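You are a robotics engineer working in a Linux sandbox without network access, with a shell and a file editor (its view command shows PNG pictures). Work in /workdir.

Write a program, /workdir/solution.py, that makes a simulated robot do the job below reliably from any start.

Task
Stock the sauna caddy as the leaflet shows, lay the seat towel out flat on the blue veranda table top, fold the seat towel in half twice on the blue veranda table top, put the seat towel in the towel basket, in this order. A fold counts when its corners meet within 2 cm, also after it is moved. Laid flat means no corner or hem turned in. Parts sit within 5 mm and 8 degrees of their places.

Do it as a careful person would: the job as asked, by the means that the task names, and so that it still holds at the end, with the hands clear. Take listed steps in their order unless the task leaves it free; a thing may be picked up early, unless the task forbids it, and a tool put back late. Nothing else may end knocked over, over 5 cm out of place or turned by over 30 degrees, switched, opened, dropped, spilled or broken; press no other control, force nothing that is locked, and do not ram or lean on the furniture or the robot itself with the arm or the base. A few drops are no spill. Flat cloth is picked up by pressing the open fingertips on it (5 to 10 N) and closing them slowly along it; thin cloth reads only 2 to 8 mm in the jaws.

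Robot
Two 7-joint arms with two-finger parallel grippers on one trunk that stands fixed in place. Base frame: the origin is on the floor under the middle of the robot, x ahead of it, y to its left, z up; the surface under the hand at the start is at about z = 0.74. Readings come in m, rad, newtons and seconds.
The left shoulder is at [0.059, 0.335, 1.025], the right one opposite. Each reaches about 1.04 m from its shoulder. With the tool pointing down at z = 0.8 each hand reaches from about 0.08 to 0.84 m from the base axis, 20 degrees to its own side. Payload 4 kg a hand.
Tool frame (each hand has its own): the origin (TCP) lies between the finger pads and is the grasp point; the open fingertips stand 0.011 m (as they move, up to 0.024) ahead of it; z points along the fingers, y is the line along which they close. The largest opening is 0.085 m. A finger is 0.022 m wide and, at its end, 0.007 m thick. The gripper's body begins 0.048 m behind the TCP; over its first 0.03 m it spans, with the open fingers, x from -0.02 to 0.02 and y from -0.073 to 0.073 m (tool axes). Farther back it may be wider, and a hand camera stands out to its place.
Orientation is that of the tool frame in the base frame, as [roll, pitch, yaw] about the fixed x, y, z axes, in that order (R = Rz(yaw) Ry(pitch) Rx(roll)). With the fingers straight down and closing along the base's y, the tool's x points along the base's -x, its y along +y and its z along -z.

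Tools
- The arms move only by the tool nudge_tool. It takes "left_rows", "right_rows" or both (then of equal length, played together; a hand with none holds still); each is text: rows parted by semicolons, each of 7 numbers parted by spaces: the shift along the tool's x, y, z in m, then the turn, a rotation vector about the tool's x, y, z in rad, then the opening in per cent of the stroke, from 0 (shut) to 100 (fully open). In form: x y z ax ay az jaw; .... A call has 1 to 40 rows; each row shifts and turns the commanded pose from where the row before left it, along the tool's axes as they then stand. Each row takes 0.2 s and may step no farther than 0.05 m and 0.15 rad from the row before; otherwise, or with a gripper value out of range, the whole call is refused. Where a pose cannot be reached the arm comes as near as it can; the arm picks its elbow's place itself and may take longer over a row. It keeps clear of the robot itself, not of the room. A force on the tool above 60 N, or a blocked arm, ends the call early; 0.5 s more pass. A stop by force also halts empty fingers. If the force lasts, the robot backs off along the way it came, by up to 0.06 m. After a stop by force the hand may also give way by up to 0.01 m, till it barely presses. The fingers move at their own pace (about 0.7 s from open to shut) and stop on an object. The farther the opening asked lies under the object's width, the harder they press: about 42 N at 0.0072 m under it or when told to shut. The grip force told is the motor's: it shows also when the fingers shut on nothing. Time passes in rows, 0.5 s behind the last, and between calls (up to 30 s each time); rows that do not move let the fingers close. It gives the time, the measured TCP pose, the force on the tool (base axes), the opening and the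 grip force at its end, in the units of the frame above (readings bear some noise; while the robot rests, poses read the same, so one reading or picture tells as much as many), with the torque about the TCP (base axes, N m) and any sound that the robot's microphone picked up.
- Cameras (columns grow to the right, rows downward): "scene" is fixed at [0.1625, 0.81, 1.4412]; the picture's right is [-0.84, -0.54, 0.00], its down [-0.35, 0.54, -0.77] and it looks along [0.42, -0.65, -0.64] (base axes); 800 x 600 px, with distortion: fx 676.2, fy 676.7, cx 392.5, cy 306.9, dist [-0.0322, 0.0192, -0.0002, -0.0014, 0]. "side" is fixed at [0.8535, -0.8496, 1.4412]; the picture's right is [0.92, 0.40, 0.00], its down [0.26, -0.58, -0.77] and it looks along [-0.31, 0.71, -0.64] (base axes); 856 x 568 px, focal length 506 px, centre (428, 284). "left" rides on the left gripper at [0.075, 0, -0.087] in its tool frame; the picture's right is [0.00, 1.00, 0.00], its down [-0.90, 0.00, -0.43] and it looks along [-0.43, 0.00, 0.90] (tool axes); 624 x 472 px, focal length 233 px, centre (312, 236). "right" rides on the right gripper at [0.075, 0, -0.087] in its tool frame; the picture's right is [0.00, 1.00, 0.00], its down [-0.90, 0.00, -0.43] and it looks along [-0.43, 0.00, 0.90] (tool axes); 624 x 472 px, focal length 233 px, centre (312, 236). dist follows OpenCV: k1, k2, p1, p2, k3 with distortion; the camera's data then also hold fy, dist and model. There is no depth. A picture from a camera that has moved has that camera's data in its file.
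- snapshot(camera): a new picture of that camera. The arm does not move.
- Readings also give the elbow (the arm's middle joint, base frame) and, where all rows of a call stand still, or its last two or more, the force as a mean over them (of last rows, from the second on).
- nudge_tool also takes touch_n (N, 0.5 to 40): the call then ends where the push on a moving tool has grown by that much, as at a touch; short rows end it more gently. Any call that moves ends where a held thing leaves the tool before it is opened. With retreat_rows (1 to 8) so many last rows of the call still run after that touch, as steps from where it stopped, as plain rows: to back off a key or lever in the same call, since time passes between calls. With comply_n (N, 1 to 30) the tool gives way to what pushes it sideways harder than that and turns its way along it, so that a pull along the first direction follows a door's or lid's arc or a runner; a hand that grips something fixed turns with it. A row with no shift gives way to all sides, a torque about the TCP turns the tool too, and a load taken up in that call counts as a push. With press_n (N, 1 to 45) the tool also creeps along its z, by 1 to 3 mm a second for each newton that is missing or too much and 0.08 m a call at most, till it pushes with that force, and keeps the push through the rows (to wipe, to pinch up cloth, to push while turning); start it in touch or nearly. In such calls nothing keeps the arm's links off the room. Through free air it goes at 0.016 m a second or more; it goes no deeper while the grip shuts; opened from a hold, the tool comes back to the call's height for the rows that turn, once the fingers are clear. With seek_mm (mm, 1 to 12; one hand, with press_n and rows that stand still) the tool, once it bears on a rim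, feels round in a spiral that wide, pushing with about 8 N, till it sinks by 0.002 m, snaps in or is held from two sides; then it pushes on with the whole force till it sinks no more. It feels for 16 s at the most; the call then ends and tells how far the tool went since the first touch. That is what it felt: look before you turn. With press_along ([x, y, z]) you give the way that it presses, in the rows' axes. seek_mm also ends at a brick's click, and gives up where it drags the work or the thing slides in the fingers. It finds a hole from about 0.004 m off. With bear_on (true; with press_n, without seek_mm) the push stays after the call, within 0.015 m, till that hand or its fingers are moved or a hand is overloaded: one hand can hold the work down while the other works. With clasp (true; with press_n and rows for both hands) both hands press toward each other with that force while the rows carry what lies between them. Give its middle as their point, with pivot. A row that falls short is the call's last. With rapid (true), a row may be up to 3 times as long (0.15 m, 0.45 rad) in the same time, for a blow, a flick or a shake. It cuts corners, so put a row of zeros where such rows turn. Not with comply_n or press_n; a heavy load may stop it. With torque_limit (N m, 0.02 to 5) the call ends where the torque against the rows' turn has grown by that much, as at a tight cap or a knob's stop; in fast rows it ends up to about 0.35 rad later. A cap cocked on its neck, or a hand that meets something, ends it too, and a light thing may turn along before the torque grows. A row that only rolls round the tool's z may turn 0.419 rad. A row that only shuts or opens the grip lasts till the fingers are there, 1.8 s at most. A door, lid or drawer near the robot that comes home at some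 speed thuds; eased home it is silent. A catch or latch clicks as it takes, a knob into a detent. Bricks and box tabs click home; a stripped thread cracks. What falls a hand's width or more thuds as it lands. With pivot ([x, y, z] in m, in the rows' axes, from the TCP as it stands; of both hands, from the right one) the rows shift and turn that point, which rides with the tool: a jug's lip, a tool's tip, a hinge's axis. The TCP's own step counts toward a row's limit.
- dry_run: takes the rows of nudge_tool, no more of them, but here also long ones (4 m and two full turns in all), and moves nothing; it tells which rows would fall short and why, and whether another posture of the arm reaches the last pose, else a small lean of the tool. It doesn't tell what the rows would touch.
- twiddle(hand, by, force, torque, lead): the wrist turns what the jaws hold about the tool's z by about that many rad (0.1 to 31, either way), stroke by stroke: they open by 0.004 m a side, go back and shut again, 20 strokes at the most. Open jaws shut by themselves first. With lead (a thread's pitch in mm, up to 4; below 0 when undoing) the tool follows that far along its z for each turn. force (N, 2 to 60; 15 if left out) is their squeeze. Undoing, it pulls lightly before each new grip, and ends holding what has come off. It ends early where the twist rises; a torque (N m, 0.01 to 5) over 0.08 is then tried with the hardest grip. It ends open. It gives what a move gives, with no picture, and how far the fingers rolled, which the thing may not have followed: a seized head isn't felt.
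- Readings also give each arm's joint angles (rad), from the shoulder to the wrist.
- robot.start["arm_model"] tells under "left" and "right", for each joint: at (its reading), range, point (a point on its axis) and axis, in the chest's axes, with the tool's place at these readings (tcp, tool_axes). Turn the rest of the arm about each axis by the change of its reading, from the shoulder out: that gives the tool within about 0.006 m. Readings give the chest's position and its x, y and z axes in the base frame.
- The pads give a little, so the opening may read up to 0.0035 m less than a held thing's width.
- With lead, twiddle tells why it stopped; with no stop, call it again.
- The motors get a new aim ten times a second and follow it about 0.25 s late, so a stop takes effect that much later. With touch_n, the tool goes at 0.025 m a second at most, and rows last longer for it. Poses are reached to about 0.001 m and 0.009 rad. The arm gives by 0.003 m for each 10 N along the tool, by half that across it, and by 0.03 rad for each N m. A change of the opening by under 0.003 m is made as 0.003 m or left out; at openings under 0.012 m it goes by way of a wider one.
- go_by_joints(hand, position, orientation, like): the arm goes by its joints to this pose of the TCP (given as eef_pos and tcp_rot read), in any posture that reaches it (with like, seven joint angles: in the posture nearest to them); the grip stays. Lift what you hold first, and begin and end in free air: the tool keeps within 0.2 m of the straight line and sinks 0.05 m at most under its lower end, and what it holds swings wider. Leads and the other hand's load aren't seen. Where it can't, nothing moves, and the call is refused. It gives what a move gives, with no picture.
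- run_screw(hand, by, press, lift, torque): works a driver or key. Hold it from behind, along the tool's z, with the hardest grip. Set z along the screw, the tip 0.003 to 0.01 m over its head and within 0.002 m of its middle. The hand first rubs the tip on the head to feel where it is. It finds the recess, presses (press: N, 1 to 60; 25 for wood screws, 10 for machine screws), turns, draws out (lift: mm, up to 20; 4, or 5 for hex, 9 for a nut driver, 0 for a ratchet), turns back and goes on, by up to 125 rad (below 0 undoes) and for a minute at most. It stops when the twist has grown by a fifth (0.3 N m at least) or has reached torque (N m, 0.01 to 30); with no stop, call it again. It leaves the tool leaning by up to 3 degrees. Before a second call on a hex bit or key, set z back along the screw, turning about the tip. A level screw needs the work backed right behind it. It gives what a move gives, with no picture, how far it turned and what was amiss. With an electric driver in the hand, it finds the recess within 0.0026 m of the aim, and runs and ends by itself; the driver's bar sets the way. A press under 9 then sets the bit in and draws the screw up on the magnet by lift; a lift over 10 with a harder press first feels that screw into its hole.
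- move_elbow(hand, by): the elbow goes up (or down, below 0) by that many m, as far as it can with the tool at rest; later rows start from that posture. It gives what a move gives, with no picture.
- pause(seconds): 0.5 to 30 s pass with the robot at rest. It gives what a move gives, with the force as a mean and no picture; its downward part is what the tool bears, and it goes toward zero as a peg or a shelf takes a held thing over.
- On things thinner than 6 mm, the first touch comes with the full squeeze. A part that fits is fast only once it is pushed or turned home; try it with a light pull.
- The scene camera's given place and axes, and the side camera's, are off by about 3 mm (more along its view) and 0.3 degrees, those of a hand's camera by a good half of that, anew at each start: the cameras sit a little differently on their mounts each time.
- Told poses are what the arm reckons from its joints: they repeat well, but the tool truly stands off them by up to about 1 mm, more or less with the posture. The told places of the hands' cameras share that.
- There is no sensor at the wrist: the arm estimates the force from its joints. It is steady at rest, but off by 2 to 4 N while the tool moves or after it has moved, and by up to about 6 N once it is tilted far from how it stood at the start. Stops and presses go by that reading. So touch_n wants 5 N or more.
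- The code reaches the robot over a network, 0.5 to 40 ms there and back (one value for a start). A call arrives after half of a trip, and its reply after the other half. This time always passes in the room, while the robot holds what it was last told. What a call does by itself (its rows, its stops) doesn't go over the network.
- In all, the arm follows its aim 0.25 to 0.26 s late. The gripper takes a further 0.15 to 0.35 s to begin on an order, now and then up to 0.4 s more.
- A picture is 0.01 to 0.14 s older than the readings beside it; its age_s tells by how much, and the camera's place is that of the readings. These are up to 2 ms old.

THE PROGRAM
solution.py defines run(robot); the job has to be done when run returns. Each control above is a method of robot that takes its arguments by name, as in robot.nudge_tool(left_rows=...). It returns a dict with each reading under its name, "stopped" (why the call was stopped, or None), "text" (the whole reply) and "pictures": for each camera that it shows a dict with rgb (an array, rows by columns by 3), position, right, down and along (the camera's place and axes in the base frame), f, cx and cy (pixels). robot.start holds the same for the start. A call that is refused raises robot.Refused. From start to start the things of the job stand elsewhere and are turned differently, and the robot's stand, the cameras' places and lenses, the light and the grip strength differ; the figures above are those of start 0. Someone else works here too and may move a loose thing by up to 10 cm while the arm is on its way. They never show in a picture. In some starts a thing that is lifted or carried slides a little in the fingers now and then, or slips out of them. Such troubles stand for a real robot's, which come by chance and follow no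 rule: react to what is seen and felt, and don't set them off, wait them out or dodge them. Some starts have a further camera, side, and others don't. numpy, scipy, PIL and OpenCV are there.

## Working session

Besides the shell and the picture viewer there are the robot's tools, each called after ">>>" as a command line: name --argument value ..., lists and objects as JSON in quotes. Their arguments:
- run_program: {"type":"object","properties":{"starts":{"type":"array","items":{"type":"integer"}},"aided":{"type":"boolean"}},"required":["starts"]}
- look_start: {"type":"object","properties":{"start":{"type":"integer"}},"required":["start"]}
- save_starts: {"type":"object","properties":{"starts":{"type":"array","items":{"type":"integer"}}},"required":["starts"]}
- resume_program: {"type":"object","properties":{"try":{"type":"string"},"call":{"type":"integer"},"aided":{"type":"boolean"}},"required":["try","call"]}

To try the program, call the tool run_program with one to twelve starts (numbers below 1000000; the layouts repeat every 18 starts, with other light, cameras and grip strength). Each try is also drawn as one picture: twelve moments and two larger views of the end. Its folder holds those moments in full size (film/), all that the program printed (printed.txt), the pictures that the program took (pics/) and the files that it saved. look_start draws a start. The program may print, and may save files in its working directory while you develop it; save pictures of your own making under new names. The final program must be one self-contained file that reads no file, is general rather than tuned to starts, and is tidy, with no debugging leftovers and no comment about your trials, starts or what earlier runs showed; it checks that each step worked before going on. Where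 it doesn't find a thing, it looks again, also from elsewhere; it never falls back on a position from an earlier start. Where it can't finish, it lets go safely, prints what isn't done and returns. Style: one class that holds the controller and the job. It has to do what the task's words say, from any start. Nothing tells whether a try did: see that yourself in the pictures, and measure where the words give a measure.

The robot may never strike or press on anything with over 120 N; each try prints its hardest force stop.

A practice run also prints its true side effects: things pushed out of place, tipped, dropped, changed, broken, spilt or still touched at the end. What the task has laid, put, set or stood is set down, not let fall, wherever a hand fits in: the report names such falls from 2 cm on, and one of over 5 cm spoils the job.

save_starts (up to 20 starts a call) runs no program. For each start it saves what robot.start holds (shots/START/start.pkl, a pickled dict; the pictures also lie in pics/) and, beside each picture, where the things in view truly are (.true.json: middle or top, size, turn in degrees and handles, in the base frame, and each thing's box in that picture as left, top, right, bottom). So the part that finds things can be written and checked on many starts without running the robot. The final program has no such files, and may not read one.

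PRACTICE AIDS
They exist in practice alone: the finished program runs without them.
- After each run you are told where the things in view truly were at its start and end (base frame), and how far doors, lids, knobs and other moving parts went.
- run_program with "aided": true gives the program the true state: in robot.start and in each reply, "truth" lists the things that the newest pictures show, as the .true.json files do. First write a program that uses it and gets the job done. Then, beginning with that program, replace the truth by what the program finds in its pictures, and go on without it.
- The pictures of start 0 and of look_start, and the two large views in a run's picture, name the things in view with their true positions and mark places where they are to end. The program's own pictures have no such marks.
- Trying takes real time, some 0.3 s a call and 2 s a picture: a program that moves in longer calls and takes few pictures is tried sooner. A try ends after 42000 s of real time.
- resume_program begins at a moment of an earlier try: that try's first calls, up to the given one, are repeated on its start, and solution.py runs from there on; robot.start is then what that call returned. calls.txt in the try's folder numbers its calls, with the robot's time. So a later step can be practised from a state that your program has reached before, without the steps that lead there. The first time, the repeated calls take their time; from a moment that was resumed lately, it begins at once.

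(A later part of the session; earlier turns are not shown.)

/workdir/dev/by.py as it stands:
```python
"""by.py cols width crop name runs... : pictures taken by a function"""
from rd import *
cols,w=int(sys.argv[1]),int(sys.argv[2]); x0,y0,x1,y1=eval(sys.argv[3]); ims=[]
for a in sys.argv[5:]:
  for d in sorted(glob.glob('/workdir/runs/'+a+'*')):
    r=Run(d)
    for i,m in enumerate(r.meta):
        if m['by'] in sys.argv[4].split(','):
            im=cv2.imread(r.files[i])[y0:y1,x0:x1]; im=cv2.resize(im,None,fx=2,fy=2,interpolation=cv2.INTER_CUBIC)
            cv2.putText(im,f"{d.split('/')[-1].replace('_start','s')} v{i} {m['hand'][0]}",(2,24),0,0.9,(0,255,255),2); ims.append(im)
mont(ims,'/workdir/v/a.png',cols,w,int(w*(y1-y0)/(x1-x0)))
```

>>> resume_program --try "100_start48" --call 28 --aided true

```text
start 48: the program ran to its end; ended at 69 s after 2 calls; force stops 0; side effects: caddy can on the floor; picture: runs/101_start48/film.png
truly, at the start (base frame, m): sauna caddy middle [0.467, 0.405, 0.751], turned -106.0 degrees; brown scent bottle middle [0.365, 0.054, 0.785], turned -21.0 degrees; green scent bottle middle [0.593, 0.131, 0.785], turned -97.0 degrees; grey scent bottle middle [0.605, 0.192, 0.785], turned -51.0 degrees; foot balm pot middle [0.309, 0.153, 0.766], turned 176.0 degrees; round yellow soap middle [0.596, 0.03, 0.758], turned 32.0 degrees; round bath brush middle [0.281, 0.073, 0.773], turned -104.0 degrees; berry cordial can middle [0.476, 0.241, 0.786], turned 92.0 degrees; berry cordial can middle [0.479, 0.103, 0.786], turned 64.0 degrees; seat towel middle [0.396, -0.065, 0.759], its own corners [[0.406, 0.04, 0.741], [0.461, -0.108, 0.741], [0.342, -0.18, 0.742], [0.297, -0.013, 0.756]], 27% lying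 open; blue veranda table top top [0.57, 0.0, 0.74], turned -90.0 degrees; towel basket top [0.498, -0.392, 0.745], turned -77.0 degrees; sauna caddy leaflet middle [0.773, 0.359, 0.873], turned -89.0 degrees; towel basket middle [0.498, -0.392, 0.76], turned -77.0 degrees
truly, at the end (base frame, m): sauna caddy middle [0.466, 0.405, 0.751], turned -106.0 degrees; brown scent bottle middle [0.365, 0.054, 0.785], turned -21.0 degrees; green scent bottle middle [0.593, 0.131, 0.785], turned -97.0 degrees; grey scent bottle middle [0.605, 0.192, 0.785], turned -51.0 degrees; foot balm pot middle [0.309, 0.153, 0.766], turned 176.0 degrees; round yellow soap middle [0.596, 0.03, 0.758], turned 32.0 degrees; round bath brush middle [0.281, 0.073, 0.773], turned -104.0 degrees; berry cordial can middle [0.476, 0.241, 0.786], turned 92.0 degrees; berry cordial can middle [0.848, 1.28, 0.026], turned 41.0 degrees; seat towel middle [0.396, -0.065, 0.759], its own corners [[0.406, 0.04, 0.741], [0.461, -0.108, 0.741], [0.342, -0.18, 0.742], [0.297, -0.013, 0.756]], 27% lying open; blue veranda table top top [0.57, 0.0, 0.74], turned -90.0 degrees; towel basket top [0.498, -0.392, 0.745], turned -77.0 degrees; towel basket middle [0.498, -0.392, 0.76], turned -77.0 degrees
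```

```bash
cd /workdir; dev/lg; head -3 runs/100_start48/calls.txt | cut -c1-150;  tail -1 runs/100_start48/calls.txt | cut -c1-150
```

```text
/workdir/runs/101_start48
[0 v-1 r0] VAR {'FROM': '100_start48','LEAD': (0,-1),'AT': (0.1,-1),'JPIN': 0.046,'JADV': 0.008,'JFLOOR': 0.008,'D': 0.02}
  [1] !! heard: thud
[2 v0 r8] sheet [38. -8. 28. 75.] stray 49.9 area 1.115
[2 v0 r8] Traceback (most recent call last):
  File "/workdir/dev/res.py",line 38,in run
    try: fn(j)
         ~~^^^
  File "/workdir/dev/sw.py",line 25,in main
    mid,long,short = frame(j,j.site + (-0.05,0.1 * j.nose[1]))
                       ~~~~~^^^^^^^^^^^^^^^^^^^^^^^^^^^^^^^^^^^^^^
  File "/workdir/dev/sw.py",line 5,in frame
    c = j.lies_as(j.see_towel(place,1.0),np.array(TOWEL) / 2,0.06,0.06); i = np.argmax(c @ j.nose)
                                                                                           ~~^~~~~~~~
ValueError: matmul: Input operand 0 does not have enough dimensions (has 0,gufunc core with signature (n?,k),(k,m?)->(n?,m?) requires 1)

1 2.0 s go_by_joints
2 19.2 s go_by_joints
3 20.7 s nudge_tool
341 599.2 s nudge_tool
```

```bash
cd /workdir/dev; echo 0 > count.txt
```

```text
(no output)
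```

>>> resume_program --try "100_start48" --call 298 --aided true

```text
start 48: the program ran to its end; ended at 579 s after 38 calls; force stops 0; side effects: none; picture: runs/102_start48/film.png
truly, at the start (base frame, m): sauna caddy middle [0.467, 0.405, 0.751], turned -106.0 degrees; brown scent bottle middle [0.365, 0.054, 0.785], turned -21.0 degrees; green scent bottle middle [0.593, 0.131, 0.785], turned -97.0 degrees; grey scent bottle middle [0.605, 0.192, 0.785], turned -51.0 degrees; foot balm pot middle [0.309, 0.153, 0.766], turned 176.0 degrees; round yellow soap middle [0.596, 0.03, 0.758], turned 32.0 degrees; round bath brush middle [0.281, 0.073, 0.773], turned -104.0 degrees; berry cordial can middle [0.476, 0.241, 0.786], turned 92.0 degrees; berry cordial can middle [0.479, 0.103, 0.786], turned 64.0 degrees; seat towel middle [0.396, -0.065, 0.759], its own corners [[0.406, 0.04, 0.741], [0.461, -0.108, 0.741], [0.342, -0.18, 0.742], [0.297, -0.013, 0.756]], 27% lying open; blue veranda table top top [0.57, 0.0, 0.74], turned -90.0 degrees; towel basket top [0.498, -0.392, 0.745], turned -77.0 degrees; sauna caddy leaflet middle [0.773, 0.359, 0.873], turned -89.0 degrees; towel basket middle [0.498, -0.392, 0.76], turned -77.0 degrees
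truly, at the end (base frame, m): sauna caddy middle [0.467, 0.405, 0.751], turned -106.0 degrees; brown scent bottle middle [0.517, 0.426, 0.793], turned -54.0 degrees; green scent bottle middle [0.498, 0.361, 0.793], turned -33.0 degrees; grey scent bottle middle [0.444, 0.448, 0.793], turned -51.0 degrees; foot balm pot middle [0.424, 0.379, 0.774], turned -172.0 degrees; round yellow soap middle [0.37, 0.468, 0.766], turned 36.0 degrees; round bath brush middle [0.35, 0.402, 0.781], turned -104.0 degrees; berry cordial can middle [0.573, 0.34, 0.794], turned -5.0 degrees; berry cordial can middle [0.592, 0.407, 0.794], turned 60.0 degrees; seat towel middle [0.519, -0.341, 0.76], its own corners [[0.53, -0.162, 0.741], [0.582, -0.317, 0.748], [0.586, -0.324, 0.748], [0.552, -0.164, 0.744]], 28% lying open; blue veranda table top top [0.57, 0.0, 0.74], turned -90.0 degrees; towel basket top [0.502, -0.406, 0.745], turned -78.0 degrees; towel basket middle [0.502, -0.406, 0.76], turned -78.0 degrees
```

>>> resume_program --try "100_start48" --call 298 --aided true

```text
start 48: the program ran to its end; ended at 577 s after 36 calls; force stops 0; side effects: none; picture: runs/103_start48/film.png
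truly, at the start (base frame, m): sauna caddy middle [0.467, 0.405, 0.751], turned -106.0 degrees; brown scent bottle middle [0.365, 0.054, 0.785], turned -21.0 degrees; green scent bottle middle [0.593, 0.131, 0.785], turned -97.0 degrees; grey scent bottle middle [0.605, 0.192, 0.785], turned -51.0 degrees; foot balm pot middle [0.309, 0.153, 0.766], turned 176.0 degrees; round yellow soap middle [0.596, 0.03, 0.758], turned 32.0 degrees; round bath brush middle [0.281, 0.073, 0.773], turned -104.0 degrees; berry cordial can middle [0.476, 0.241, 0.786], turned 92.0 degrees; berry cordial can middle [0.479, 0.103, 0.786], turned 64.0 degrees; seat towel middle [0.396, -0.065, 0.759], its own corners [[0.406, 0.04, 0.741], [0.461, -0.108, 0.741], [0.342, -0.18, 0.742], [0.297, -0.013, 0.756]], 27% lying open; blue veranda table top top [0.57, 0.0, 0.74], turned -90.0 degrees; towel basket top [0.498, -0.392, 0.745], turned -77.0 degrees; sauna caddy leaflet middle [0.773, 0.359, 0.873], turned -89.0 degrees; towel basket middle [0.498, -0.392, 0.76], turned -77.0 degrees
truly, at the end (base frame, m): sauna caddy middle [0.467, 0.405, 0.751], turned -106.0 degrees; brown scent bottle middle [0.517, 0.426, 0.793], turned -54.0 degrees; green scent bottle middle [0.498, 0.361, 0.793], turned -33.0 degrees; grey scent bottle middle [0.444, 0.448, 0.793], turned -51.0 degrees; foot balm pot middle [0.424, 0.379, 0.774], turned -172.0 degrees; round yellow soap middle [0.37, 0.468, 0.766], turned 36.0 degrees; round bath brush middle [0.35, 0.402, 0.781], turned -104.0 degrees; berry cordial can middle [0.573, 0.34, 0.794], turned -5.0 degrees; berry cordial can middle [0.592, 0.407, 0.794], turned 60.0 degrees; seat towel middle [0.491, -0.383, 0.748], its own corners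 [[0.569, -0.277, 0.747], [0.574, -0.282, 0.753], [0.563, -0.284, 0.755], [0.568, -0.277, 0.746]], 26% lying open; blue veranda table top top [0.57, 0.0, 0.74], turned -90.0 degrees; towel basket top [0.498, -0.392, 0.745], turned -77.0 degrees; towel basket middle [0.498, -0.392, 0.76], turned -77.0 degrees
```

```bash
cd /workdir; dev/lg 102; dev/lg 103; cd dev; python by.py 5 310 '[100,40,524,420]' peek,finish 102 103
```

```text
/workdir/runs/102_start48
[0 v-1 r0] VAR {'FROM': '100_start48','LEAD': (0,-1),'AT': (0.1,-1),'JPIN': 0.046,'JADV': 0.008,'JFLOOR': 0.008,'D': 0.02}
[2 v0 r2] sheet [ 7.  3. 11.  3.] stray 6.9 area 1.083
[6 v0 r17] rest 0.0036 [-0.3,0.0,1.1]
[7 v0 r37] slid [0.0,1.1,-0.7]
[10 v1 r46] sheet [8. 4. 8. 5.] stray 4.5 area 1.081
[11 v1 r47] REL slid 13 [[2,5,1],[8,9,6],[2,8,8]] L1 [520. -48.   0.] 0.085
[17 v2 r84] eased [0.0039]
[18 v2 r85] REL pinched 12 [[2,4,1],[8,7,7],[2,6,8]] L1 [520. -51.   0.] 0.0039
[21 v3 r104] REL third 152 [[1,5,3],[67,-133,5],[64,-134,6]] L1 [508. -62.   0.] 0.0039
[24 v4 r118] REL two 181 [[8,-8,18],[70,-158,23],[72,-163,33]] L1 [498. -78.   0.] 0.0039
[27 v5 r131] REL down 170 [[0,0,-14],[34,-158,-7],[38,-166,-7]] L1 [ 543. -144.   14.] 0.0039
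[31 v5 r145] REL left 171 [[-22,2,-3],[30,-153,4],[34,-160,4]] L1 [ 552. -164.    3.] 0.0218
[35 v6 r152] C stowed [[530,-162,0],[582,-317,7],[586,-324,7],[552,-164,3]] 0.79
[38 v7 r157] == stowed 171 over 91 centre [30. 44.]
/workdir/runs/103_start48
[0 v-1 r0] VAR {'FROM': '100_start48','LEAD': (-1,-1),'AT': (-1,-1),'JPIN': 0.056,'JADV': 0.012,'JFLOOR': 0.008,'D': 0.025}
[2 v0 r2] sheet [ 8.  3. 11.  4.] stray 6.0 area 1.085
[6 v0 r18] rest 0.0036 [-0.6,-0.2,0.6]
[7 v0 r35] slid [-1.7,0.9,3.0]
[10 v1 r46] sheet [ 8.  2. 10.  2.] stray 7.3 area 1.078
[11 v1 r47] REL slid 13 [[-3,4,1],[-3,12,6],[-5,6,8]] L1 [481.  47.   0.] 0.085
[15 v1 r82] eased [0.0031]
[16 v1 r83] REL pinched 12 [[-3,4,1],[-2,10,7],[-3,2,7]] L1 [482.  43.   0.] 0.0031
[19 v2 r110] REL third 12 [[-4,4,1],[-4,10,6],[-3,2,7]] L1 [ 530. -100.    0.] 0.0031
[22 v3 r130] REL two 9 [[-1,5,1],[6,6,5],[3,-1,6]] L1 [ 588. -154.    0.] 0.0031
[25 v4 r156] REL down 13 [[1,-1,1],[6,-6,7],[-5,-8,10]] L1 [ 569. -275.    5.] 0.0031
[29 v4 r179] REL left 12 [[1,0,1],[6,-5,7],[-5,-7,9]] L1 [ 568. -277.    5.] 0.0222
[33 v5 r186] C stowed [[569,-277,6],[574,-282,12],[563,-284,14],[568,-277,5]] 0.76
[36 v6 r190] == stowed 12 over 78 centre [-6.  9.]
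```

```bash
cd /workdir && ls && ls dev && cat solution.py && wc -l dev/*.py
```

```text
dev
lg.sh
pics
runs
shots
solution.py
start0
v
__pycache__
air.py
al.py
av.py
both.py
by.py
c1.py
c2.py
cc.py
core.py
core_012.py
core_032.py
core_037.py
core_040.py
core_051.py
core_053.py
core_078.py
core_083.py
core_084.py
core_089.py
core_092.py
core_093.py
core_094.py
core_100.py
corn.py
count.txt
cp.py
crop.py
devjob.py
ex.py
f2.py
fake.py
geo.py
hp.py
hp2.py
hv.py
ir1.py
ir10.py
ir11.py
ir12.py
ir13.py
ir14.py
ir15.py
ir16.py
ir17.py
ir18.py
ir2.py
ir3.py
ir4.py
ir5.py
ir6.py
ir7.py
ir8.py
ir9.py
j1.py
j2.py
last.py
layouts.pkl
lays.py
lg
lg.py
lib0.py
mb.py
mont.py
o2.py
part.py
pk.py
ps.py
rd.py
res.py
rounds.py
sc.py
sc2.py
sidev.py
sim
st.py
story.py
sw.py
t.py
t1.py
t10.py
t11.py
t12.py
t13.py
t14.py
t15.py
t16.py
t17.py
t18.py
t19.py
t2.py
t3.py
t4.py
t5.py
t6.py
t7.py
t8.py
t9.py
ti.py
top.py
tw1.py
tw2.py
tw3.py
variants.txt
whole.py
wv.py
zoom.py
import sys; sys.path.insert(0, '/workdir/dev')
from sw import run
     25 dev/air.py
      8 dev/al.py
     12 dev/av.py
     13 dev/both.py
     11 dev/by.py
     36 dev/c1.py
     34 dev/c2.py
     12 dev/cc.py
   1628 dev/core.py
   1234 dev/core_012.py
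   1306 dev/core_032.py
   1395 dev/core_037.py
   1408 dev/core_040.py
   1446 dev/core_051.py
   1397 dev/core_053.py
   1427 dev/core_078.py
   1494 dev/core_083.py
   1510 dev/core_084.py
   1585 dev/core_089.py
   1601 dev/core_092.py
   1601 dev/core_093.py
   1611 dev/core_094.py
   1632 dev/core_100.py
     10 dev/corn.py
     52 dev/cp.py
      8 dev/crop.py
     52 dev/devjob.py
     85 dev/ex.py
     56 dev/f2.py
     25 dev/fake.py
     20 dev/geo.py
      8 dev/hp.py
     15 dev/hp2.py
     14 dev/hv.py
     25 dev/ir1.py
     29 dev/ir10.py
     37 dev/ir11.py
     13 dev/ir12.py
     53 dev/ir13.py
     19 dev/ir14.py
     32 dev/ir15.py
     27 dev/ir16.py
     26 dev/ir17.py
     25 dev/ir18.py
     41 dev/ir2.py
     17 dev/ir3.py
     70 dev/ir4.py
     27 dev/ir5.py
     35 dev/ir6.py
     32 dev/ir7.py
     21 dev/ir8.py
     30 dev/ir9.py
     67 dev/j1.py
     23 dev/j2.py
      6 dev/last.py
     16 dev/lays.py
     16 dev/lg.py
     56 dev/lib0.py
     34 dev/mb.py
     16 dev/mont.py
    106 dev/o2.py
      8 dev/part.py
     11 dev/pk.py
     50 dev/ps.py
     28 dev/rd.py
     41 dev/res.py
     16 dev/rounds.py
     51 dev/sc.py
      9 dev/sc2.py
     10 dev/sidev.py
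     24 dev/st.py
     28 dev/story.py
     51 dev/sw.py
      8 dev/t.py
     16 dev/t1.py
     16 dev/t10.py
     13 dev/t11.py
     15 dev/t12.py
     33 dev/t13.py
     26 dev/t14.py
     37 dev/t15.py
     12 dev/t16.py
     19 dev/t17.py
     44 dev/t18.py
     13 dev/t19.py
     20 dev/t2.py
     22 dev/t3.py
     17 dev/t4.py
     20 dev/t5.py
     32 dev/t6.py
     25 dev/t7.py
     14 dev/t8.py
     16 dev/t9.py
     41 dev/ti.py
     12 dev/top.py
     96 dev/tw1.py
    141 dev/tw2.py
     51 dev/tw3.py
     36 dev/whole.py
      8 dev/wv.py
      9 dev/zoom.py
  24809 total
```

```bash
cd /workdir && sed -n 1,580p dev/core.py
```

```text
"""Stock the sauna caddy, then spread the seat towel, fold it twice and put it in its basket."""
import re
from collections import namedtuple
from itertools import product

import cv2
import numpy as np
from scipy.optimize import least_squares
from scipy.spatial.distance import cdist
from scipy.spatial.transform import Rotation

TABLE = 0.74
STROKE = 0.085
UP = np.array([0.0, 0.0, 1.0])
SIDE = {"left": 1.0, "right": -1.0}
OTHER = {"left": "right", "right": "left"}
SHOULDER = {"left": np.array([0.06, 0.335, 1.025]), "right": np.array([0.06, -0.335, 1.025])}
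UPPER_ARM, FOREARM = 0.421, 0.314
POSTURE = [-0.2, 0.35, -0.5, 1.45, 0.2, 1.4, 2.4]

# A hand's pose. At yaw 0 the fingers close along y and the camera is on the robot's side;
# pitch leans the fingers away from the camera, roll leans them to the left.
Pose = namedtuple("Pose", "x y z yaw pitch roll gap", defaults=(0.0, 0.0, STROKE))

# Where both hands hold the towel: their middle, the fingertips' height over the table, the direction
# from the right hand to the left one, their distance, and how far the fingers lean forward across that line.
Hold = namedtuple("Hold", "x y lift angle span tilt", defaults=(0.0,))

# A round part: its outline as (radius, height) from the foot up, the colour of each stretch of the
# outline and of the top, the height of the fingertips on it, and its hole in the caddy's axes.
Part = namedtuple("Part", "name outline colours tips hole")
CAN = ((0.024, 0), (0.0265, 0.004), (0.0265, 0.083), (0.024, 0.092))
BOTTLE = ((0.017, 0), (0.017, 0.033), (0.017, 0.055), (0.017, 0.063), (0.0105, 0.074), (0.0115, 0.077), (0.0115, 0.09))
POT = ((0.0205, 0), (0.0205, 0.04), (0.021, 0.041), (0.021, 0.052))
SOAP = ((0.022, 0), (0.023, 0.002), (0.023, 0.034), (0.0215, 0.036))
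BRUSH = ((0.0225, 0), (0.0225, 0.015), (0.024, 0.017), (0.024, 0.03), (0.011, 0.037), (0.011, 0.052),
         (0.0155, 0.054), (0.0155, 0.062), (0.012, 0.066))
PARTS = (  # in the leaflet's order
    Part("first can", CAN, (None, "red", None, "metal"), 0.05, (-0.035, 0.12)),
    Part("second can", CAN, (None, "red", None, "metal"), 0.05, (0.035, 0.12)),
    Part("green bottle", BOTTLE, ("green", None, "green", "green", None, "black", "black"), 0.036, (0.035, 0.043)),
    Part("brown bottle", BOTTLE, ("brown", None, "brown", "brown", None, "black", "black"), 0.036, (-0.035, 0.043)),
    Part("balm pot", POT, ("white", None, "blue", "blue"), 0.026, (0.035, -0.034)),
    Part("grey bottle", BOTTLE, ("grey", None, "grey", "grey", None, "black", "black"), 0.036, (-0.035, -0.034)),
    Part("soap", SOAP, (None, "yellow", None, "yellow"), 0.0215, (-0.035, -0.111)),
    Part("brush", BRUSH, (None,) + ("wood",) * 8, 0.0215, (0.035, -0.111)),
)
CADDY_SIZE = (0.144, 0.32)
CADDY_TOP = TABLE + 0.022
CADDY_FLOOR = TABLE + 0.008
HOLE_PLAY = 0.0015
TALLEST = TABLE + 0.1
LEAFLET = (0.181, 0.42, 0.265)  # depth, width and height of the leaning sheet
BASKET = (0.275, 0.225, 0.04)
TABLE_DEPTH = 0.69
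CROSSBAR = 0.19  # how far forward the bar reaches on which the arms stand
TOWEL = (0.43, 0.33)
STRIPE_PITCH = 0.068
CELL = 0.0015  # the grain of the towel's maps
LEAN = 0.5  # how far the fingers lean forward as they let a pinch go, so that it unfolds outward
LAYER = 0.0024
LIP = 0.018  # how much of a hem stands between the fingers once it is turned up
PAGE_TURN = np.array([(3, 4), (6, 8), (9, 12), (12, 12), (15, 11.4), (18, 10.8)]) / 1000  # a fingertip's way in and up
PIN = 0.072  # how far inside a tip the cloth is pinned for ironing
SKIM = 0.004  # how far over the cloth the ironing finger passes
HEAPED, SMOOTHED, HALVED, QUARTERED, STOWED = range(5)
SQUARE = np.array([(-0.5, -0.5), (0.5, -0.5), (0.5, 0.5), (-0.5, 0.5)])

# Cloth as seen from above: its outline (counter-clockwise) and area, a map of its red stripes with the
# place of that map's first cell, and whether the picture's border cuts it.
Cloth = namedtuple("Cloth", "outline area origin red cut")

# A hem as a polyline with the cloth on its left, the length of cloth that hangs from it, and how whole it looks.
Hem = namedtuple("Hem", "line drop merit")

# The holds of a lay: where the cloth is taken, lifted, drawn down, and left.
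Lay = namedtuple("Lay", "grip up down off")

# Colours as the middle and the spread of log(red / green), log(blue / green) and log(brightness).
COLOURS = {
    "table": ((-0.42, 0.26, -0.7), (0.14, 0.09, 0.6)), "black": ((0.06, -0.03, -1.45), (0.14, 0.12, 0.4)),
    "blue": ((-0.42, 0.41, -0.22), (0.15, 0.09, 0.25)), "brown": ((0.37, -0.28, -1.2), (0.14, 0.2, 0.4)),
    "green": ((-0.53, -0.42, -1.1), (0.16, 0.18, 0.45)), "grey": ((-0.02, 0.03, -0.8), (0.09, 0.08, 0.35)),
    "metal": ((0.32, -0.3, -0.55), (0.18, 0.24, 0.35)), "red": ((1.1, 0.27, -0.7), (0.35, 0.16, 0.4)),
    "white": ((0.02, -0.03, -0.45), (0.08, 0.08, 0.45)), "wood": ((0.33, -0.5, -0.3), (0.08, 0.11, 0.4)),
    "yellow": ((0.07, -0.52, -0.2), (0.09, 0.2, 0.3)),
}


def spin(angle):
    """The matrix that turns plane vectors by an angle."""
    c, s = np.cos(angle), np.sin(angle)
    return np.array([[c, -s], [s, c]])


def heading(angle):
    return np.stack([np.cos(angle), np.sin(angle)], -1)


def bearing(vector):
    return np.arctan2(vector[1], vector[0])


def wrap(angle):
    return (angle + np.pi) % (2 * np.pi) - np.pi


def unit(vectors):
    return vectors / np.maximum(np.linalg.norm(vectors, axis=-1, keepdims=True), 1e-12)


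def raised(points, z):
    """Plane points as space points at a height."""
    points = np.asarray(points, float)
    return np.concatenate([points, np.broadcast_to(z, points.shape[:-1])[..., None]], -1)


def tool_axes(pose):
    return Rotation.from_euler("ZYX", [pose.yaw, -pose.pitch, pose.roll]).as_matrix() * [-1, 1, -1]


def row_text(start, poses):
    """The rows that lead a tool from a start (place and axes) through some poses."""
    frames = [start] + [(np.array(pose[:3]), tool_axes(pose)) for pose in poses]
    steps = [np.r_[(place - last_place) @ last_axes, Rotation.from_matrix(last_axes.T @ axes).as_rotvec()]
             for (last_place, last_axes), (place, axes) in zip(frames, frames[1:])]
    return "; ".join(" ".join(f"{value:.5f}" for value in step) + f" {100 * np.clip(pose.gap / STROKE, 0, 1):.1f}"
                     for step, pose in zip(steps, poses))


def tip_reach(gap):
    """How far the fingertips stand ahead of the grasp point."""
    return np.sqrt(0.057 ** 2 - (max(gap, 0.0) / 2 - 0.005) ** 2) - 0.0325


def hand_boxes(gap):
    """The hand as boxes (low corner, high corner) in the tool's axes; the first six are the fingers."""
    tip, half = tip_reach(gap), max(gap, 0.0) / 2
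    finger = [((-0.011, half, tip - 0.042), (0.011, half + 0.015, tip)),
              ((-0.02, half + 0.004, tip - 0.062), (0.02, half + 0.034, tip - 0.04)),
              ((-0.02, 0.0, -0.1), (0.02, 0.058 + half / 3, -0.048))]
    mirrored = [((a[0], -b[1], a[2]), (b[0], -a[1], b[2])) for a, b in finger]
    body = [((-0.058, -0.025, -0.12), (0.0, 0.025, -0.079)), ((-0.04, -0.04, -0.2), (0.04, 0.04, -0.098)),
            ((0.066, -0.016, -0.115), (0.102, 0.016, -0.079)), ((0.0, -0.047, -0.175), (0.082, 0.047, -0.132))]
    return np.array(finger + mirrored + body)


def box_points(boxes, spacing):
    """Points that fill boxes, corners included."""
    clouds = []
    for low, high in boxes:
        ticks = [np.linspace(a, b, 2 + int((b - a) / spacing)) for a, b in zip(low, high)]
        clouds.append(np.stack(np.meshgrid(*ticks), -1).reshape(-1, 3))
    return np.vstack(clouds)


def radius(part):
    return max(r for r, _ in part.outline)


def height(part):
    return part.outline[-1][1]


def project(view, points):
    """Pixels (column, row) of space points."""
    local = (points - view["origin"]) @ view["axes"].T
    return view["centre"] + view["f"] * local[..., :2] / np.maximum(local[..., 2:], 1e-3)


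def on_plane(view, pixels, z):
    """Where the sight lines through pixels meet a level plane."""
    rays = raised((np.asarray(pixels, float) - view["centre"]) / view["f"], 1.0) @ view["axes"]
    return (view["origin"] + rays * (z - view["origin"][2]) / rays[..., 2:])[..., :2]


def sample(image, pixels):
    """An image's values at pixels; zero outside it."""
    flat = np.ascontiguousarray(pixels, np.float32).reshape(-1, 2)
    rows = -(-len(flat) // 1024)
    grid = np.resize(flat, (rows, 1024, 2))
    values = cv2.remap(image, grid, None, cv2.INTER_LINEAR, borderMode=cv2.BORDER_CONSTANT)
    return values.reshape(rows * 1024, -1)[:len(flat)].reshape(pixels.shape[:-1] + image.shape[2:])


def plane_grid(low, high, cell):
    """Plane points whose first index runs along x and whose second along y."""
    return np.stack(np.meshgrid(np.arange(low[0], high[0], cell), np.arange(low[1], high[1], cell), indexing="ij"), -1)


def remounted(view, mount):
    """The view with its camera shifted and turned on its mount."""
    told_origin, told_axes = view["told"]
    return dict(view, origin=told_origin + mount[:3] @ told_axes,
                axes=Rotation.from_rotvec(mount[3:]).as_matrix() @ told_axes)


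def image_normals(view, points, tangents):
    """Pixels of points on an edge, and the edge's normals in the picture."""
    pixels = project(view, points)
    along = unit(project(view, points + 1e-4 * tangents) - pixels)
    return pixels, along[:, ::-1] * [-1, 1]


def caddy_edges():
    """Points on the edges of the caddy's top, and tangents that have the wood on their left."""
    points, tangents = [], []
    corners = np.array([(-1, -1), (1, -1), (1, 1), (-1, 1)]) * CADDY_SIZE / 2
    for a, b in zip(corners, np.roll(corners, -1, 0)):
        shares = np.linspace(0.04, 0.96, int(np.linalg.norm(b - a) / 0.008))[:, None]
        points.append(a + shares * (b - a))
        tangents.append(unit(b - a) + 0 * shares)
    angles = np.linspace(0, 2 * np.pi, 24, endpoint=False)
    for part in PARTS:
        points.append(part.hole + (radius(part) + HOLE_PLAY) * heading(angles))
        tangents.append(heading(angles - np.pi / 2))
    return np.vstack(points), np.vstack(tangents)


def placed(frame, points):
    """Points given in the axes of a frame (x, y, yaw), in the base frame."""
    return frame[:2] + np.asarray(points) @ spin(frame[2]).T


def within(frame, points):
    """Points of the base frame in the axes of a frame."""
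    return (np.asarray(points) - frame[:2]) @ spin(frame[2])


def part_contour(part, foot, axis, eye):
    """The edges of a part that show from an eye point: points and tangents."""
    r, h = np.array(part.outline).T
    toward = eye - foot
    across = toward - axis * (toward @ axis)
    u = unit(across + 1e-9 * np.cross(axis, [0.3, 0.5, 0.8]))
    v = np.cross(axis, u)
    points, tangents = [], []
    angles = np.linspace(0, 2 * np.pi, 40, endpoint=False)[:, None]
    ring, round_ring = np.cos(angles) * u + np.sin(angles) * v, np.cos(angles) * v - np.sin(angles) * u
    slopes = np.arctan2(np.diff(r), np.diff(h))
    for i in range(len(r)):
        if i in (0, len(r) - 1) or slopes[i - 1] - slopes[i] > 0.2:
            points.append(foot + h[i] * axis + r[i] * ring)
            tangents.append(round_ring)
    for i in np.flatnonzero((np.abs(slopes) < 0.05) & (np.diff(h) > 0.005)):
        if np.linalg.norm(across) > r[i]:
            graze = np.arccos(r[i] / np.linalg.norm(across))
            levels = np.arange(h[i] + 0.002, h[i + 1], 0.004)[:, None]
            for angle in (graze, -graze):
                points.append(foot + levels * axis + r[i] * (np.cos(angle) * u + np.sin(angle) * v))
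                tangents.append(axis + 0 * levels)
    points, tangents = np.vstack(points), np.vstack(tangents)
    sight = points[:, None] - foot + np.linspace(0.001, 0.1, 50)[:, None] * unit(eye - points)[:, None]
    level = sight @ axis
    spread = np.linalg.norm(sight - level[..., None] * axis, axis=-1)
    shown = ~np.any(spread < np.interp(level, h, r, left=0, right=0) - 0.0004, axis=1)
    return points[shown], tangents[shown]


def likeness(view, colour):
    """How much each pixel looks like a colour rather than like the table or anything else (0 to 1)."""
    def density(name):
        middle, spread = np.float32(COLOURS[name])
        return np.exp(-0.5 * np.sum(((view["tint"] - middle) / spread) ** 2, axis=-1))

    if colour not in view:
        view[colour] = density(colour) / (density(colour) + (colour != "table") * density("table") + 0.05)
    return view[colour]


def part_skin(part):
    """Spots on a part: colour, radius, angle from the viewer's side, height, outward and upward normal."""
    spots = [(part.colours[-1], 0.65 * part.outline[-1][0], angle, height(part), 0.0, 1.0) for angle in range(6)]
    for (r0, h0), (r1, h1), colour in zip(part.outline, part.outline[1:], part.colours):
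        length = np.hypot(r1 - r0, h1 - h0)
        for share in ((0.5,) if length < 0.02 else (0.2, 0.5, 0.8)) if colour else ():
            spots += [(colour, r0 + share * (r1 - r0), angle, h0 + share * (h1 - h0), (h1 - h0) / length, (r0 - r1) / length)
                      for angle in (-0.8, 0.0, 0.8)]
    return spots


def colour_match(views, part, feet):
    """How well the pictures show a part's colours where it would stand on each of the feet (0 to 1)."""
    total, weights = 0.0, 0.0
    for view in views:
        toward = view["origin"] - feet
        azimuth, toward = np.arctan2(toward[..., 1], toward[..., 0]), unit(toward)
        for colour, r, angle, h, outward, upward in part_skin(part):
            out = heading(azimuth + angle)
            pixels = project(view, feet + raised(r * out, h))
            facing = np.maximum(np.sum(raised(outward * out, upward) * toward, axis=-1) - 0.15, 0)
            weight = facing * sample(view["free"], pixels) * (0.3 if colour in ("black", "metal") else 1.0)
            weight = weight * (sample(view["rgb"], pixels).min(-1) < 0.8)  # glare tells nothing
            total, weights = total + weight * sample(likeness(view, colour), pixels), weights + weight
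    return (total + 0.3) / (weights + 1.0)


def ring_match(views, part, grid, cell):
    """How well the pictures show a part's top and widest rim as circles round each point of a grid."""
    total, weights = 0.0, 0.0
    for r, h in {part.outline[-1], max(part.outline)}:
        patch = plane_grid((-20 * cell,) * 2, (20.5 * cell,) * 2, cell)
        ring = np.exp(-0.5 * ((np.linalg.norm(patch, axis=-1) - r) / (0.6 * cell)) ** 2)
        ring, double = np.float32(ring / ring.sum()), np.float32(2 * np.arctan2(patch[..., 1], patch[..., 0]))
        for view in views:
            pixels = project(view, raised(grid, TABLE + h))
            gx, gy = np.gradient(sample(view["soft"], pixels), axis=(0, 1))
            free = sample(view["free"], pixels)
            scale = free / (np.sum(gx * gx + gy * gy, axis=-1) + 0.03 ** 2)
            total = total + (cv2.filter2D(scale * np.sum(gx * gx - gy * gy, axis=-1), -1, ring * np.cos(double))
                             + cv2.filter2D(scale * np.sum(2 * gx * gy, axis=-1), -1, ring * np.sin(double)))
            weights = weights + cv2.filter2D(free, -1, ring)
    return total / (weights + 1.0)


def peaks(image, count, spacing):
    """Indices of an image's highest local maxima."""
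    image = np.float32(image)
    found = np.argwhere(image == cv2.dilate(image, np.ones((2 * spacing + 1,) * 2, np.uint8)))
    return tuple(found[np.argsort(-image[tuple(found.T)])[:count]].T)


def edge_support(view, points, tangents, shifts):
    """How much of an outline, moved by each of the shifts, lies on the picture's edges, and how much is in view."""
    _, normals = image_normals(view, points, tangents)
    pixels = project(view, points + shifts[:, None])
    gx, gy = sample(view["gx"], pixels), sample(view["gy"], pixels)
    across = np.linalg.norm(gx * normals[:, :1] + gy * normals[:, 1:], axis=-1)
    along = np.linalg.norm(gx * normals[:, 1:] - gy * normals[:, :1], axis=-1)
    strength = np.maximum(across - along, 0)
    free = sample(view["free"], pixels)
    return np.mean(free * strength / (strength + 0.04), axis=1), free.mean(1)


def locate_part(views, part, foot, span):
    """Lay an upright part's outline on the pictures' edges, up to a span from a foot. Returns foot and support."""
    for reach, cell in ((span, max(span / 12, 0.001)), (max(span / 10, 0.001), 0.00025)):
        shifts = raised(plane_grid((-reach, -reach), (reach + cell / 2,) * 2, cell).reshape(-1, 2), 0.0)
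        on_edges, in_view = np.sum([edge_support(view, *part_contour(part, foot, UP, view["origin"]), shifts)
                                    for view in views], axis=0)
        support = on_edges / np.maximum(in_view, 0.4 * len(views))
        foot = foot + shifts[np.argmax(support)]
    return foot, support.max()


def rim(corners, count):
    """Points along a flat outline's sides, away from its corners, and directions that lead inward."""
    points, inward = [], []
    for a, b, c in zip(corners, np.roll(corners, -1, 0), np.roll(corners, -2, 0)):
        shares = np.linspace(0.12, 0.88, count)[:, None]
        points.append(a + shares * (b - a))
        inward.append(unit(c - b) + 0 * shares)
    return np.vstack(points), np.vstack(inward)


def fit_outline(views, shade, corners, low, high):
    """The frame (x, y, yaw) between two bounds in which a light rectangle stands out best, and how well."""
    points, inward = rim(np.array(corners), 6)
    images = [shade(view["soft"]) for view in views]
    for cell in (0.012, 0.004, 0.0015):
        shifts = raised(plane_grid(low, high, cell).reshape(-1, 1, 2), 0.0)
        best = (-1.0, None)
        for yaw in np.arange(low[2], high[2], 5 * cell):
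            turn = Rotation.from_rotvec(yaw * UP).as_matrix()
            total, weights = 0.0, 0.0
            for view, image in zip(views, images):
                inner, outer = (project(view, shifts + (points + way * (cell + 0.001) * inward) @ turn.T) for way in (1, -1))
                free = sample(view["free"], inner) * sample(view["free"], outer)
                total = total + np.sum(free * np.tanh(10 * (sample(image, inner) - sample(image, outer))), axis=1)
                weights = weights + free.sum(1)
            merit = total / (weights + 3.0 * len(views))
            if merit.max() > best[0]:
                best = merit.max(), np.r_[shifts[np.argmax(merit), 0, :2], yaw]
        low, high = (best[1] + way * cell * np.array([1.2, 1.2, 6]) for way in (-1, 1))
    return best[1], best[0]


def find_leaflet(views):
    depth, width, top = LEAFLET
    corners = [(0, -width / 2, TABLE), (depth, -width / 2, TABLE + top), (depth, width / 2, TABLE + top), (0, width / 2, TABLE)]
    return fit_outline(views, lambda soft: soft.min(-1), corners, (0.5, -0.1, -0.4), (0.95, 0.7, 0.4))


def find_basket(views, low=(0.3, -0.65, -0.8), high=(0.8, -0.1, 0.8)):
    corners = np.array([(-0.5, -0.5, 1), (0.5, -0.5, 1), (0.5, 0.5, 1), (-0.5, 0.5, 1)]) * BASKET + TABLE * UP
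    return fit_outline(views, lambda soft: soft[..., 0] - 0.5 * soft[..., 2], corners, low, high)


def warmth(view, grid, z=TABLE + 0.003):
    """For the points of a level grid: log(red / blue), log(red / green), red, and whether they are in view."""
    pixels = project(view, raised(grid, z))
    red, green, blue = np.moveaxis(np.log(sample(view["rgb"], pixels) + 0.02), -1, 0)
    return cv2.GaussianBlur(red - blue, (0, 0), 0.8), red - green, np.exp(red), sample(view["free"], pixels) > 0.5


def table_front(view):
    """The x of the table's front edge, or None if too little of it shows."""
    grid = plane_grid((0.1, -0.4), (0.7, 0.4), 0.003)
    warm, _, _, shown = warmth(view, grid)
    blue = cv2.morphologyEx(np.uint8(shown & (warm < np.percentile(warm[shown], 8) + 0.3)), cv2.MORPH_OPEN, np.ones((9, 9)))
    first = blue.argmax(0)
    edge = grid[first[(first > 3) & shown[first - 3, np.arange(len(first))]], 0, 0]
    return np.percentile(edge, 30) if len(edge) > 40 else None


def map_cloth(view, grid, clear):
    """The largest red-striped thing that lies on the clear part of the blue table, or None."""
    warm, redness, light, shown = warmth(view, grid)
    clear = clear & shown
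    table = np.percentile(warm[clear], 20) if clear.any() else 0.0
    other = clear & (warm > table + 0.35)
    if other.sum() < 3000:
        return None
    lit = light > 0.38 * np.percentile(light[other], 95)  # the table is warm too where it lies in deep shadow
    mask = np.uint8(clear & lit & (warm > 0.4 * table + 0.6 * np.median(warm[other & lit])))
    mask = cv2.morphologyEx(cv2.morphologyEx(mask, cv2.MORPH_CLOSE, np.ones((3, 3))), cv2.MORPH_OPEN, np.ones((2, 2)))
    stripes = redness > np.median(redness[other & lit]) + 0.35
    contours = cv2.findContours(mask, cv2.RETR_EXTERNAL, cv2.CHAIN_APPROX_NONE)[0]
    for contour in sorted(contours, key=cv2.contourArea, reverse=True)[:3]:
        mask = cv2.drawContours(np.zeros_like(mask), [contour], 0, 1, cv2.FILLED)
        if np.sum(mask & stripes) > 100:
            return Cloth(grid[0, 0] + contour[:, 0, ::-1] * CELL, mask.sum() * CELL ** 2, grid[0, 0],
                         np.float32(mask & stripes), np.any(cv2.dilate(mask, np.ones((7, 7))) & ~shown))
    return None


def spaced(outline, step):
    """A closed outline's points at equal steps."""
    closed = np.vstack([outline, outline[:1]])
    way = np.r_[0, np.cumsum(np.linalg.norm(np.diff(closed, axis=0), axis=1))]
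    ticks = np.arange(0, way[-1], step)
    return np.stack([np.interp(ticks, way, column) for column in closed.T], -1)


def vertices(outline, play):
    """The corners of the polygon that follows an outline within some play."""
    return cv2.approxPolyDP(np.float32(outline), play, True)[:, 0].astype(float)


def leftward(vector):
    return unit(vector)[..., ::-1] * [-1, 1]


def red_along(cloth, line, depths):
    """For points along a polyline with the cloth on its left: whether red lies at any of some depths inside."""
    length = np.linalg.norm(np.diff(line, axis=0), axis=1).sum()
    probes = spaced(line, 0.002)[:int(length / 0.002) + 1, None] + np.array(depths)[:, None] * leftward(line[-1] - line[0])
    return sample(cloth.red, ((probes - cloth.origin) / CELL)[..., ::-1]).max(1) > 0.5


def leg(cloth, point, reach):
    """The way from a point of the outline to the one that lies a reach farther along it (or back, below 0)."""
    onward = np.roll(cloth.outline, -np.linalg.norm(cloth.outline - point, axis=1).argmin(), 0)[::int(np.sign(reach))]
    return onward[np.argmax(np.linalg.norm(onward - point, axis=1) > abs(reach))] - point


def bluntness(cloth, point, reaches):
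    """How far the outline is from a square corner with straight legs at a point (rad)."""
    ahead, behind = (np.array([bearing(leg(cloth, point, way * reach)) for reach in reaches]) for way in (1, -1))
    return np.abs(wrap(behind[:, None] - ahead - np.pi / 2)).max()


def find_hems(cloth):
    """Stretches of the outline that look like hems; the stripes run along the short hems and across the long ones."""
    corners = vertices(cloth.outline, 0.003)
    blunt = np.array([min(bluntness(cloth, corner, (0.025, 0.06)), 1.0) for corner in corners])
    hems = []
    for first in range(len(corners)):
        for count in range(2, min(len(corners), 10) + 1):
            chosen = (first + np.arange(count)) % len(corners)
            line = corners[chosen]
            chord = np.linalg.norm(line[-1] - line[0])
            if not 0.235 < chord < TOWEL[0] + 0.025 or np.any(unit(np.diff(line, axis=0)) @ unit(line[-1] - line[0]) < 0.7):
                continue
            flaws = 0.15 * blunt[chosen[[0, -1]]].sum() + 2 * np.abs((line - line[0]) @ leftward(line[-1] - line[0])).max()
            lined = red_along(cloth, line, np.arange(0.001, 0.022, 0.002)).mean()
            crossings = 0.002 * np.diff(np.flatnonzero(np.diff(np.int8(red_along(cloth, line, (0.012, 0.014)))) > 0))
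            if lined > 0.8 and chord < TOWEL[1] + 0.025:
                hems.append(Hem(line, TOWEL[0], chord / TOWEL[1] - flaws - (1 - lined)))
            elif chord > 0.8 * TOWEL[0] and np.sum(np.abs(crossings - STRIPE_PITCH) < 0.007) >= 4:
                hems.append(Hem(line, TOWEL[1], chord / TOWEL[0] - flaws))
    return hems


def find_corners(cloth):
    """Places where the outline shows one of the towel's own corners, and the way from each into the cloth."""
    found = []
    for point in vertices(cloth.outline, 0.003):
        ahead, behind = leg(cloth, point, 0.035), leg(cloth, point, -0.035)
        lined = [red_along(cloth, point + np.array(line), np.arange(0.001, 0.022, 0.002)).mean()
                 for line in ((0.15 * ahead, ahead), (behind, 0.15 * behind))]
        if bluntness(cloth, point, (0.018, 0.035)) < 0.45 and max(lined) > 0.85 and min(lined) < 0.7:
            found.append((point, unit(unit(ahead) + unit(behind))))
    return found


def find_tip(cloth, direction):
    """The outline's farthest point in a direction, and the way from there into the cloth."""
    tip = cloth.outline[np.argmax(cloth.outline @ direction)]
    ahead, behind = bearing(leg(cloth, tip, 0.035)), bearing(leg(cloth, tip, -0.035))
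    return tip, heading(ahead + (behind - ahead) % (2 * np.pi) / 2)


def fit_sheet(cloth):
    """The four corners of straight sides laid along the outline, and how far the outline strays from them."""
    points = spaced(cloth.outline, 0.003)
    corners = cv2.boxPoints(cv2.minAreaRect(np.float32(points))).astype(float)
    for _ in range(3):
        normals = leftward(np.roll(corners, -1, 0) - corners)
        nearest = np.abs(np.sum((points[:, None] - corners) * normals, axis=-1)).argmin(1)
        if np.bincount(nearest, minlength=4).min() < 5:
            break
        lines = np.array([cv2.fitLine(np.float32(1000 * points[nearest == side]), cv2.DIST_L1, 0, 0.01, 0.01)[:, 0]
                          for side in range(4)])
        normals = leftward(lines[:, :2])
        levels = np.sum(normals * lines[:, 2:], axis=1) / 1000
        corners = np.array([np.linalg.lstsq(normals[[side - 1, side]], levels[[side - 1, side]], rcond=None)[0]
                            for side in range(4)])
    strays = np.linalg.norm(spaced(corners, 0.002)[:, None] - points, axis=-1)
    return corners, max(strays.min(0).max(), strays.min(1).max())


def edges(corners, way):
    """A sheet's rear and front edge along a way, each from its right end to its left one."""
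    pairs = np.split(corners[np.argsort(corners @ way)], 2)
    return np.array([pair[np.argsort(pair @ leftward(way))] for pair in pairs])


def inset(edge, distance):
    """The point of an edge at a distance from its start, or from its end if the distance is below 0."""
    return edge[int(distance < 0)] + distance * unit(edge[1] - edge[0])


def plan_tow(start, way, end, along, least_x):
    """A bent path that brings a towed sheet from pointing one way to pointing along another: points, and the sheet's turns."""
    shares = np.linspace(0, 1, 25)[:, None]
    best = (np.inf, None)
    for reach, slip in product(np.arange(0.0, 0.35, 0.01), np.sign(along @ leftward(way)) * np.arange(0.2, 1.15, 0.1)):
        points = (1 - shares) ** 2 * start + 2 * shares * (1 - shares) * (end - reach * along @ spin(-slip)) + shares ** 2 * end
        turns = [0.0]
        for step in np.diff(points, axis=0):
            turns.append(turns[-1] + step @ leftward(way @ spin(-turns[-1])) / 0.17)
        miss = wrap(bearing(way) + turns[-1] - bearing(along))
        cost = miss ** 2 + 0.03 * slip ** 2 + 100 * max(0.0, min(least_x, start[0]) - points[:, 0].min()) ** 2
        if cost < best[0]:
            best = cost, (points, turns)
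    return best[1]


def hold_between(left, right):
    """The hold whose fingertips are at two points, given as x, y and height over the table."""
    return Hold(*(left + right) / 2, np.pi / 2 + wrap(bearing(left - right) - np.pi / 2), np.linalg.norm(left - right))


def forward(hold):
    return heading(hold.angle - np.pi / 2)


def wrist(pose):
    return pose[:3] - 0.31 * tool_axes(pose)[:, 2]


def forearm(hand, pose):
    """Points along a forearm whose elbow is up."""
    arm = wrist(pose) - SHOULDER[hand]
    span = np.linalg.norm(arm)
    along = min((span ** 2 + UPPER_ARM ** 2 - FOREARM ** 2) / (2 * span), UPPER_ARM)
    elbow = along * unit(arm) + np.sqrt(UPPER_ARM ** 2 - along ** 2) * unit(np.cross(arm, np.cross(UP, arm)))
    return SHOULDER[hand] + np.linspace(elbow, arm, 20)


def shifted(hold, step, rise=0.0):
    return hold._replace(x=hold.x + step[0], y=hold.y + step[1], lift=hold.lift + rise)


class SaunaJob:
    """The controller of both arms and the job that they do."""

    def __init__(self, robot):
        self.robot = robot
```

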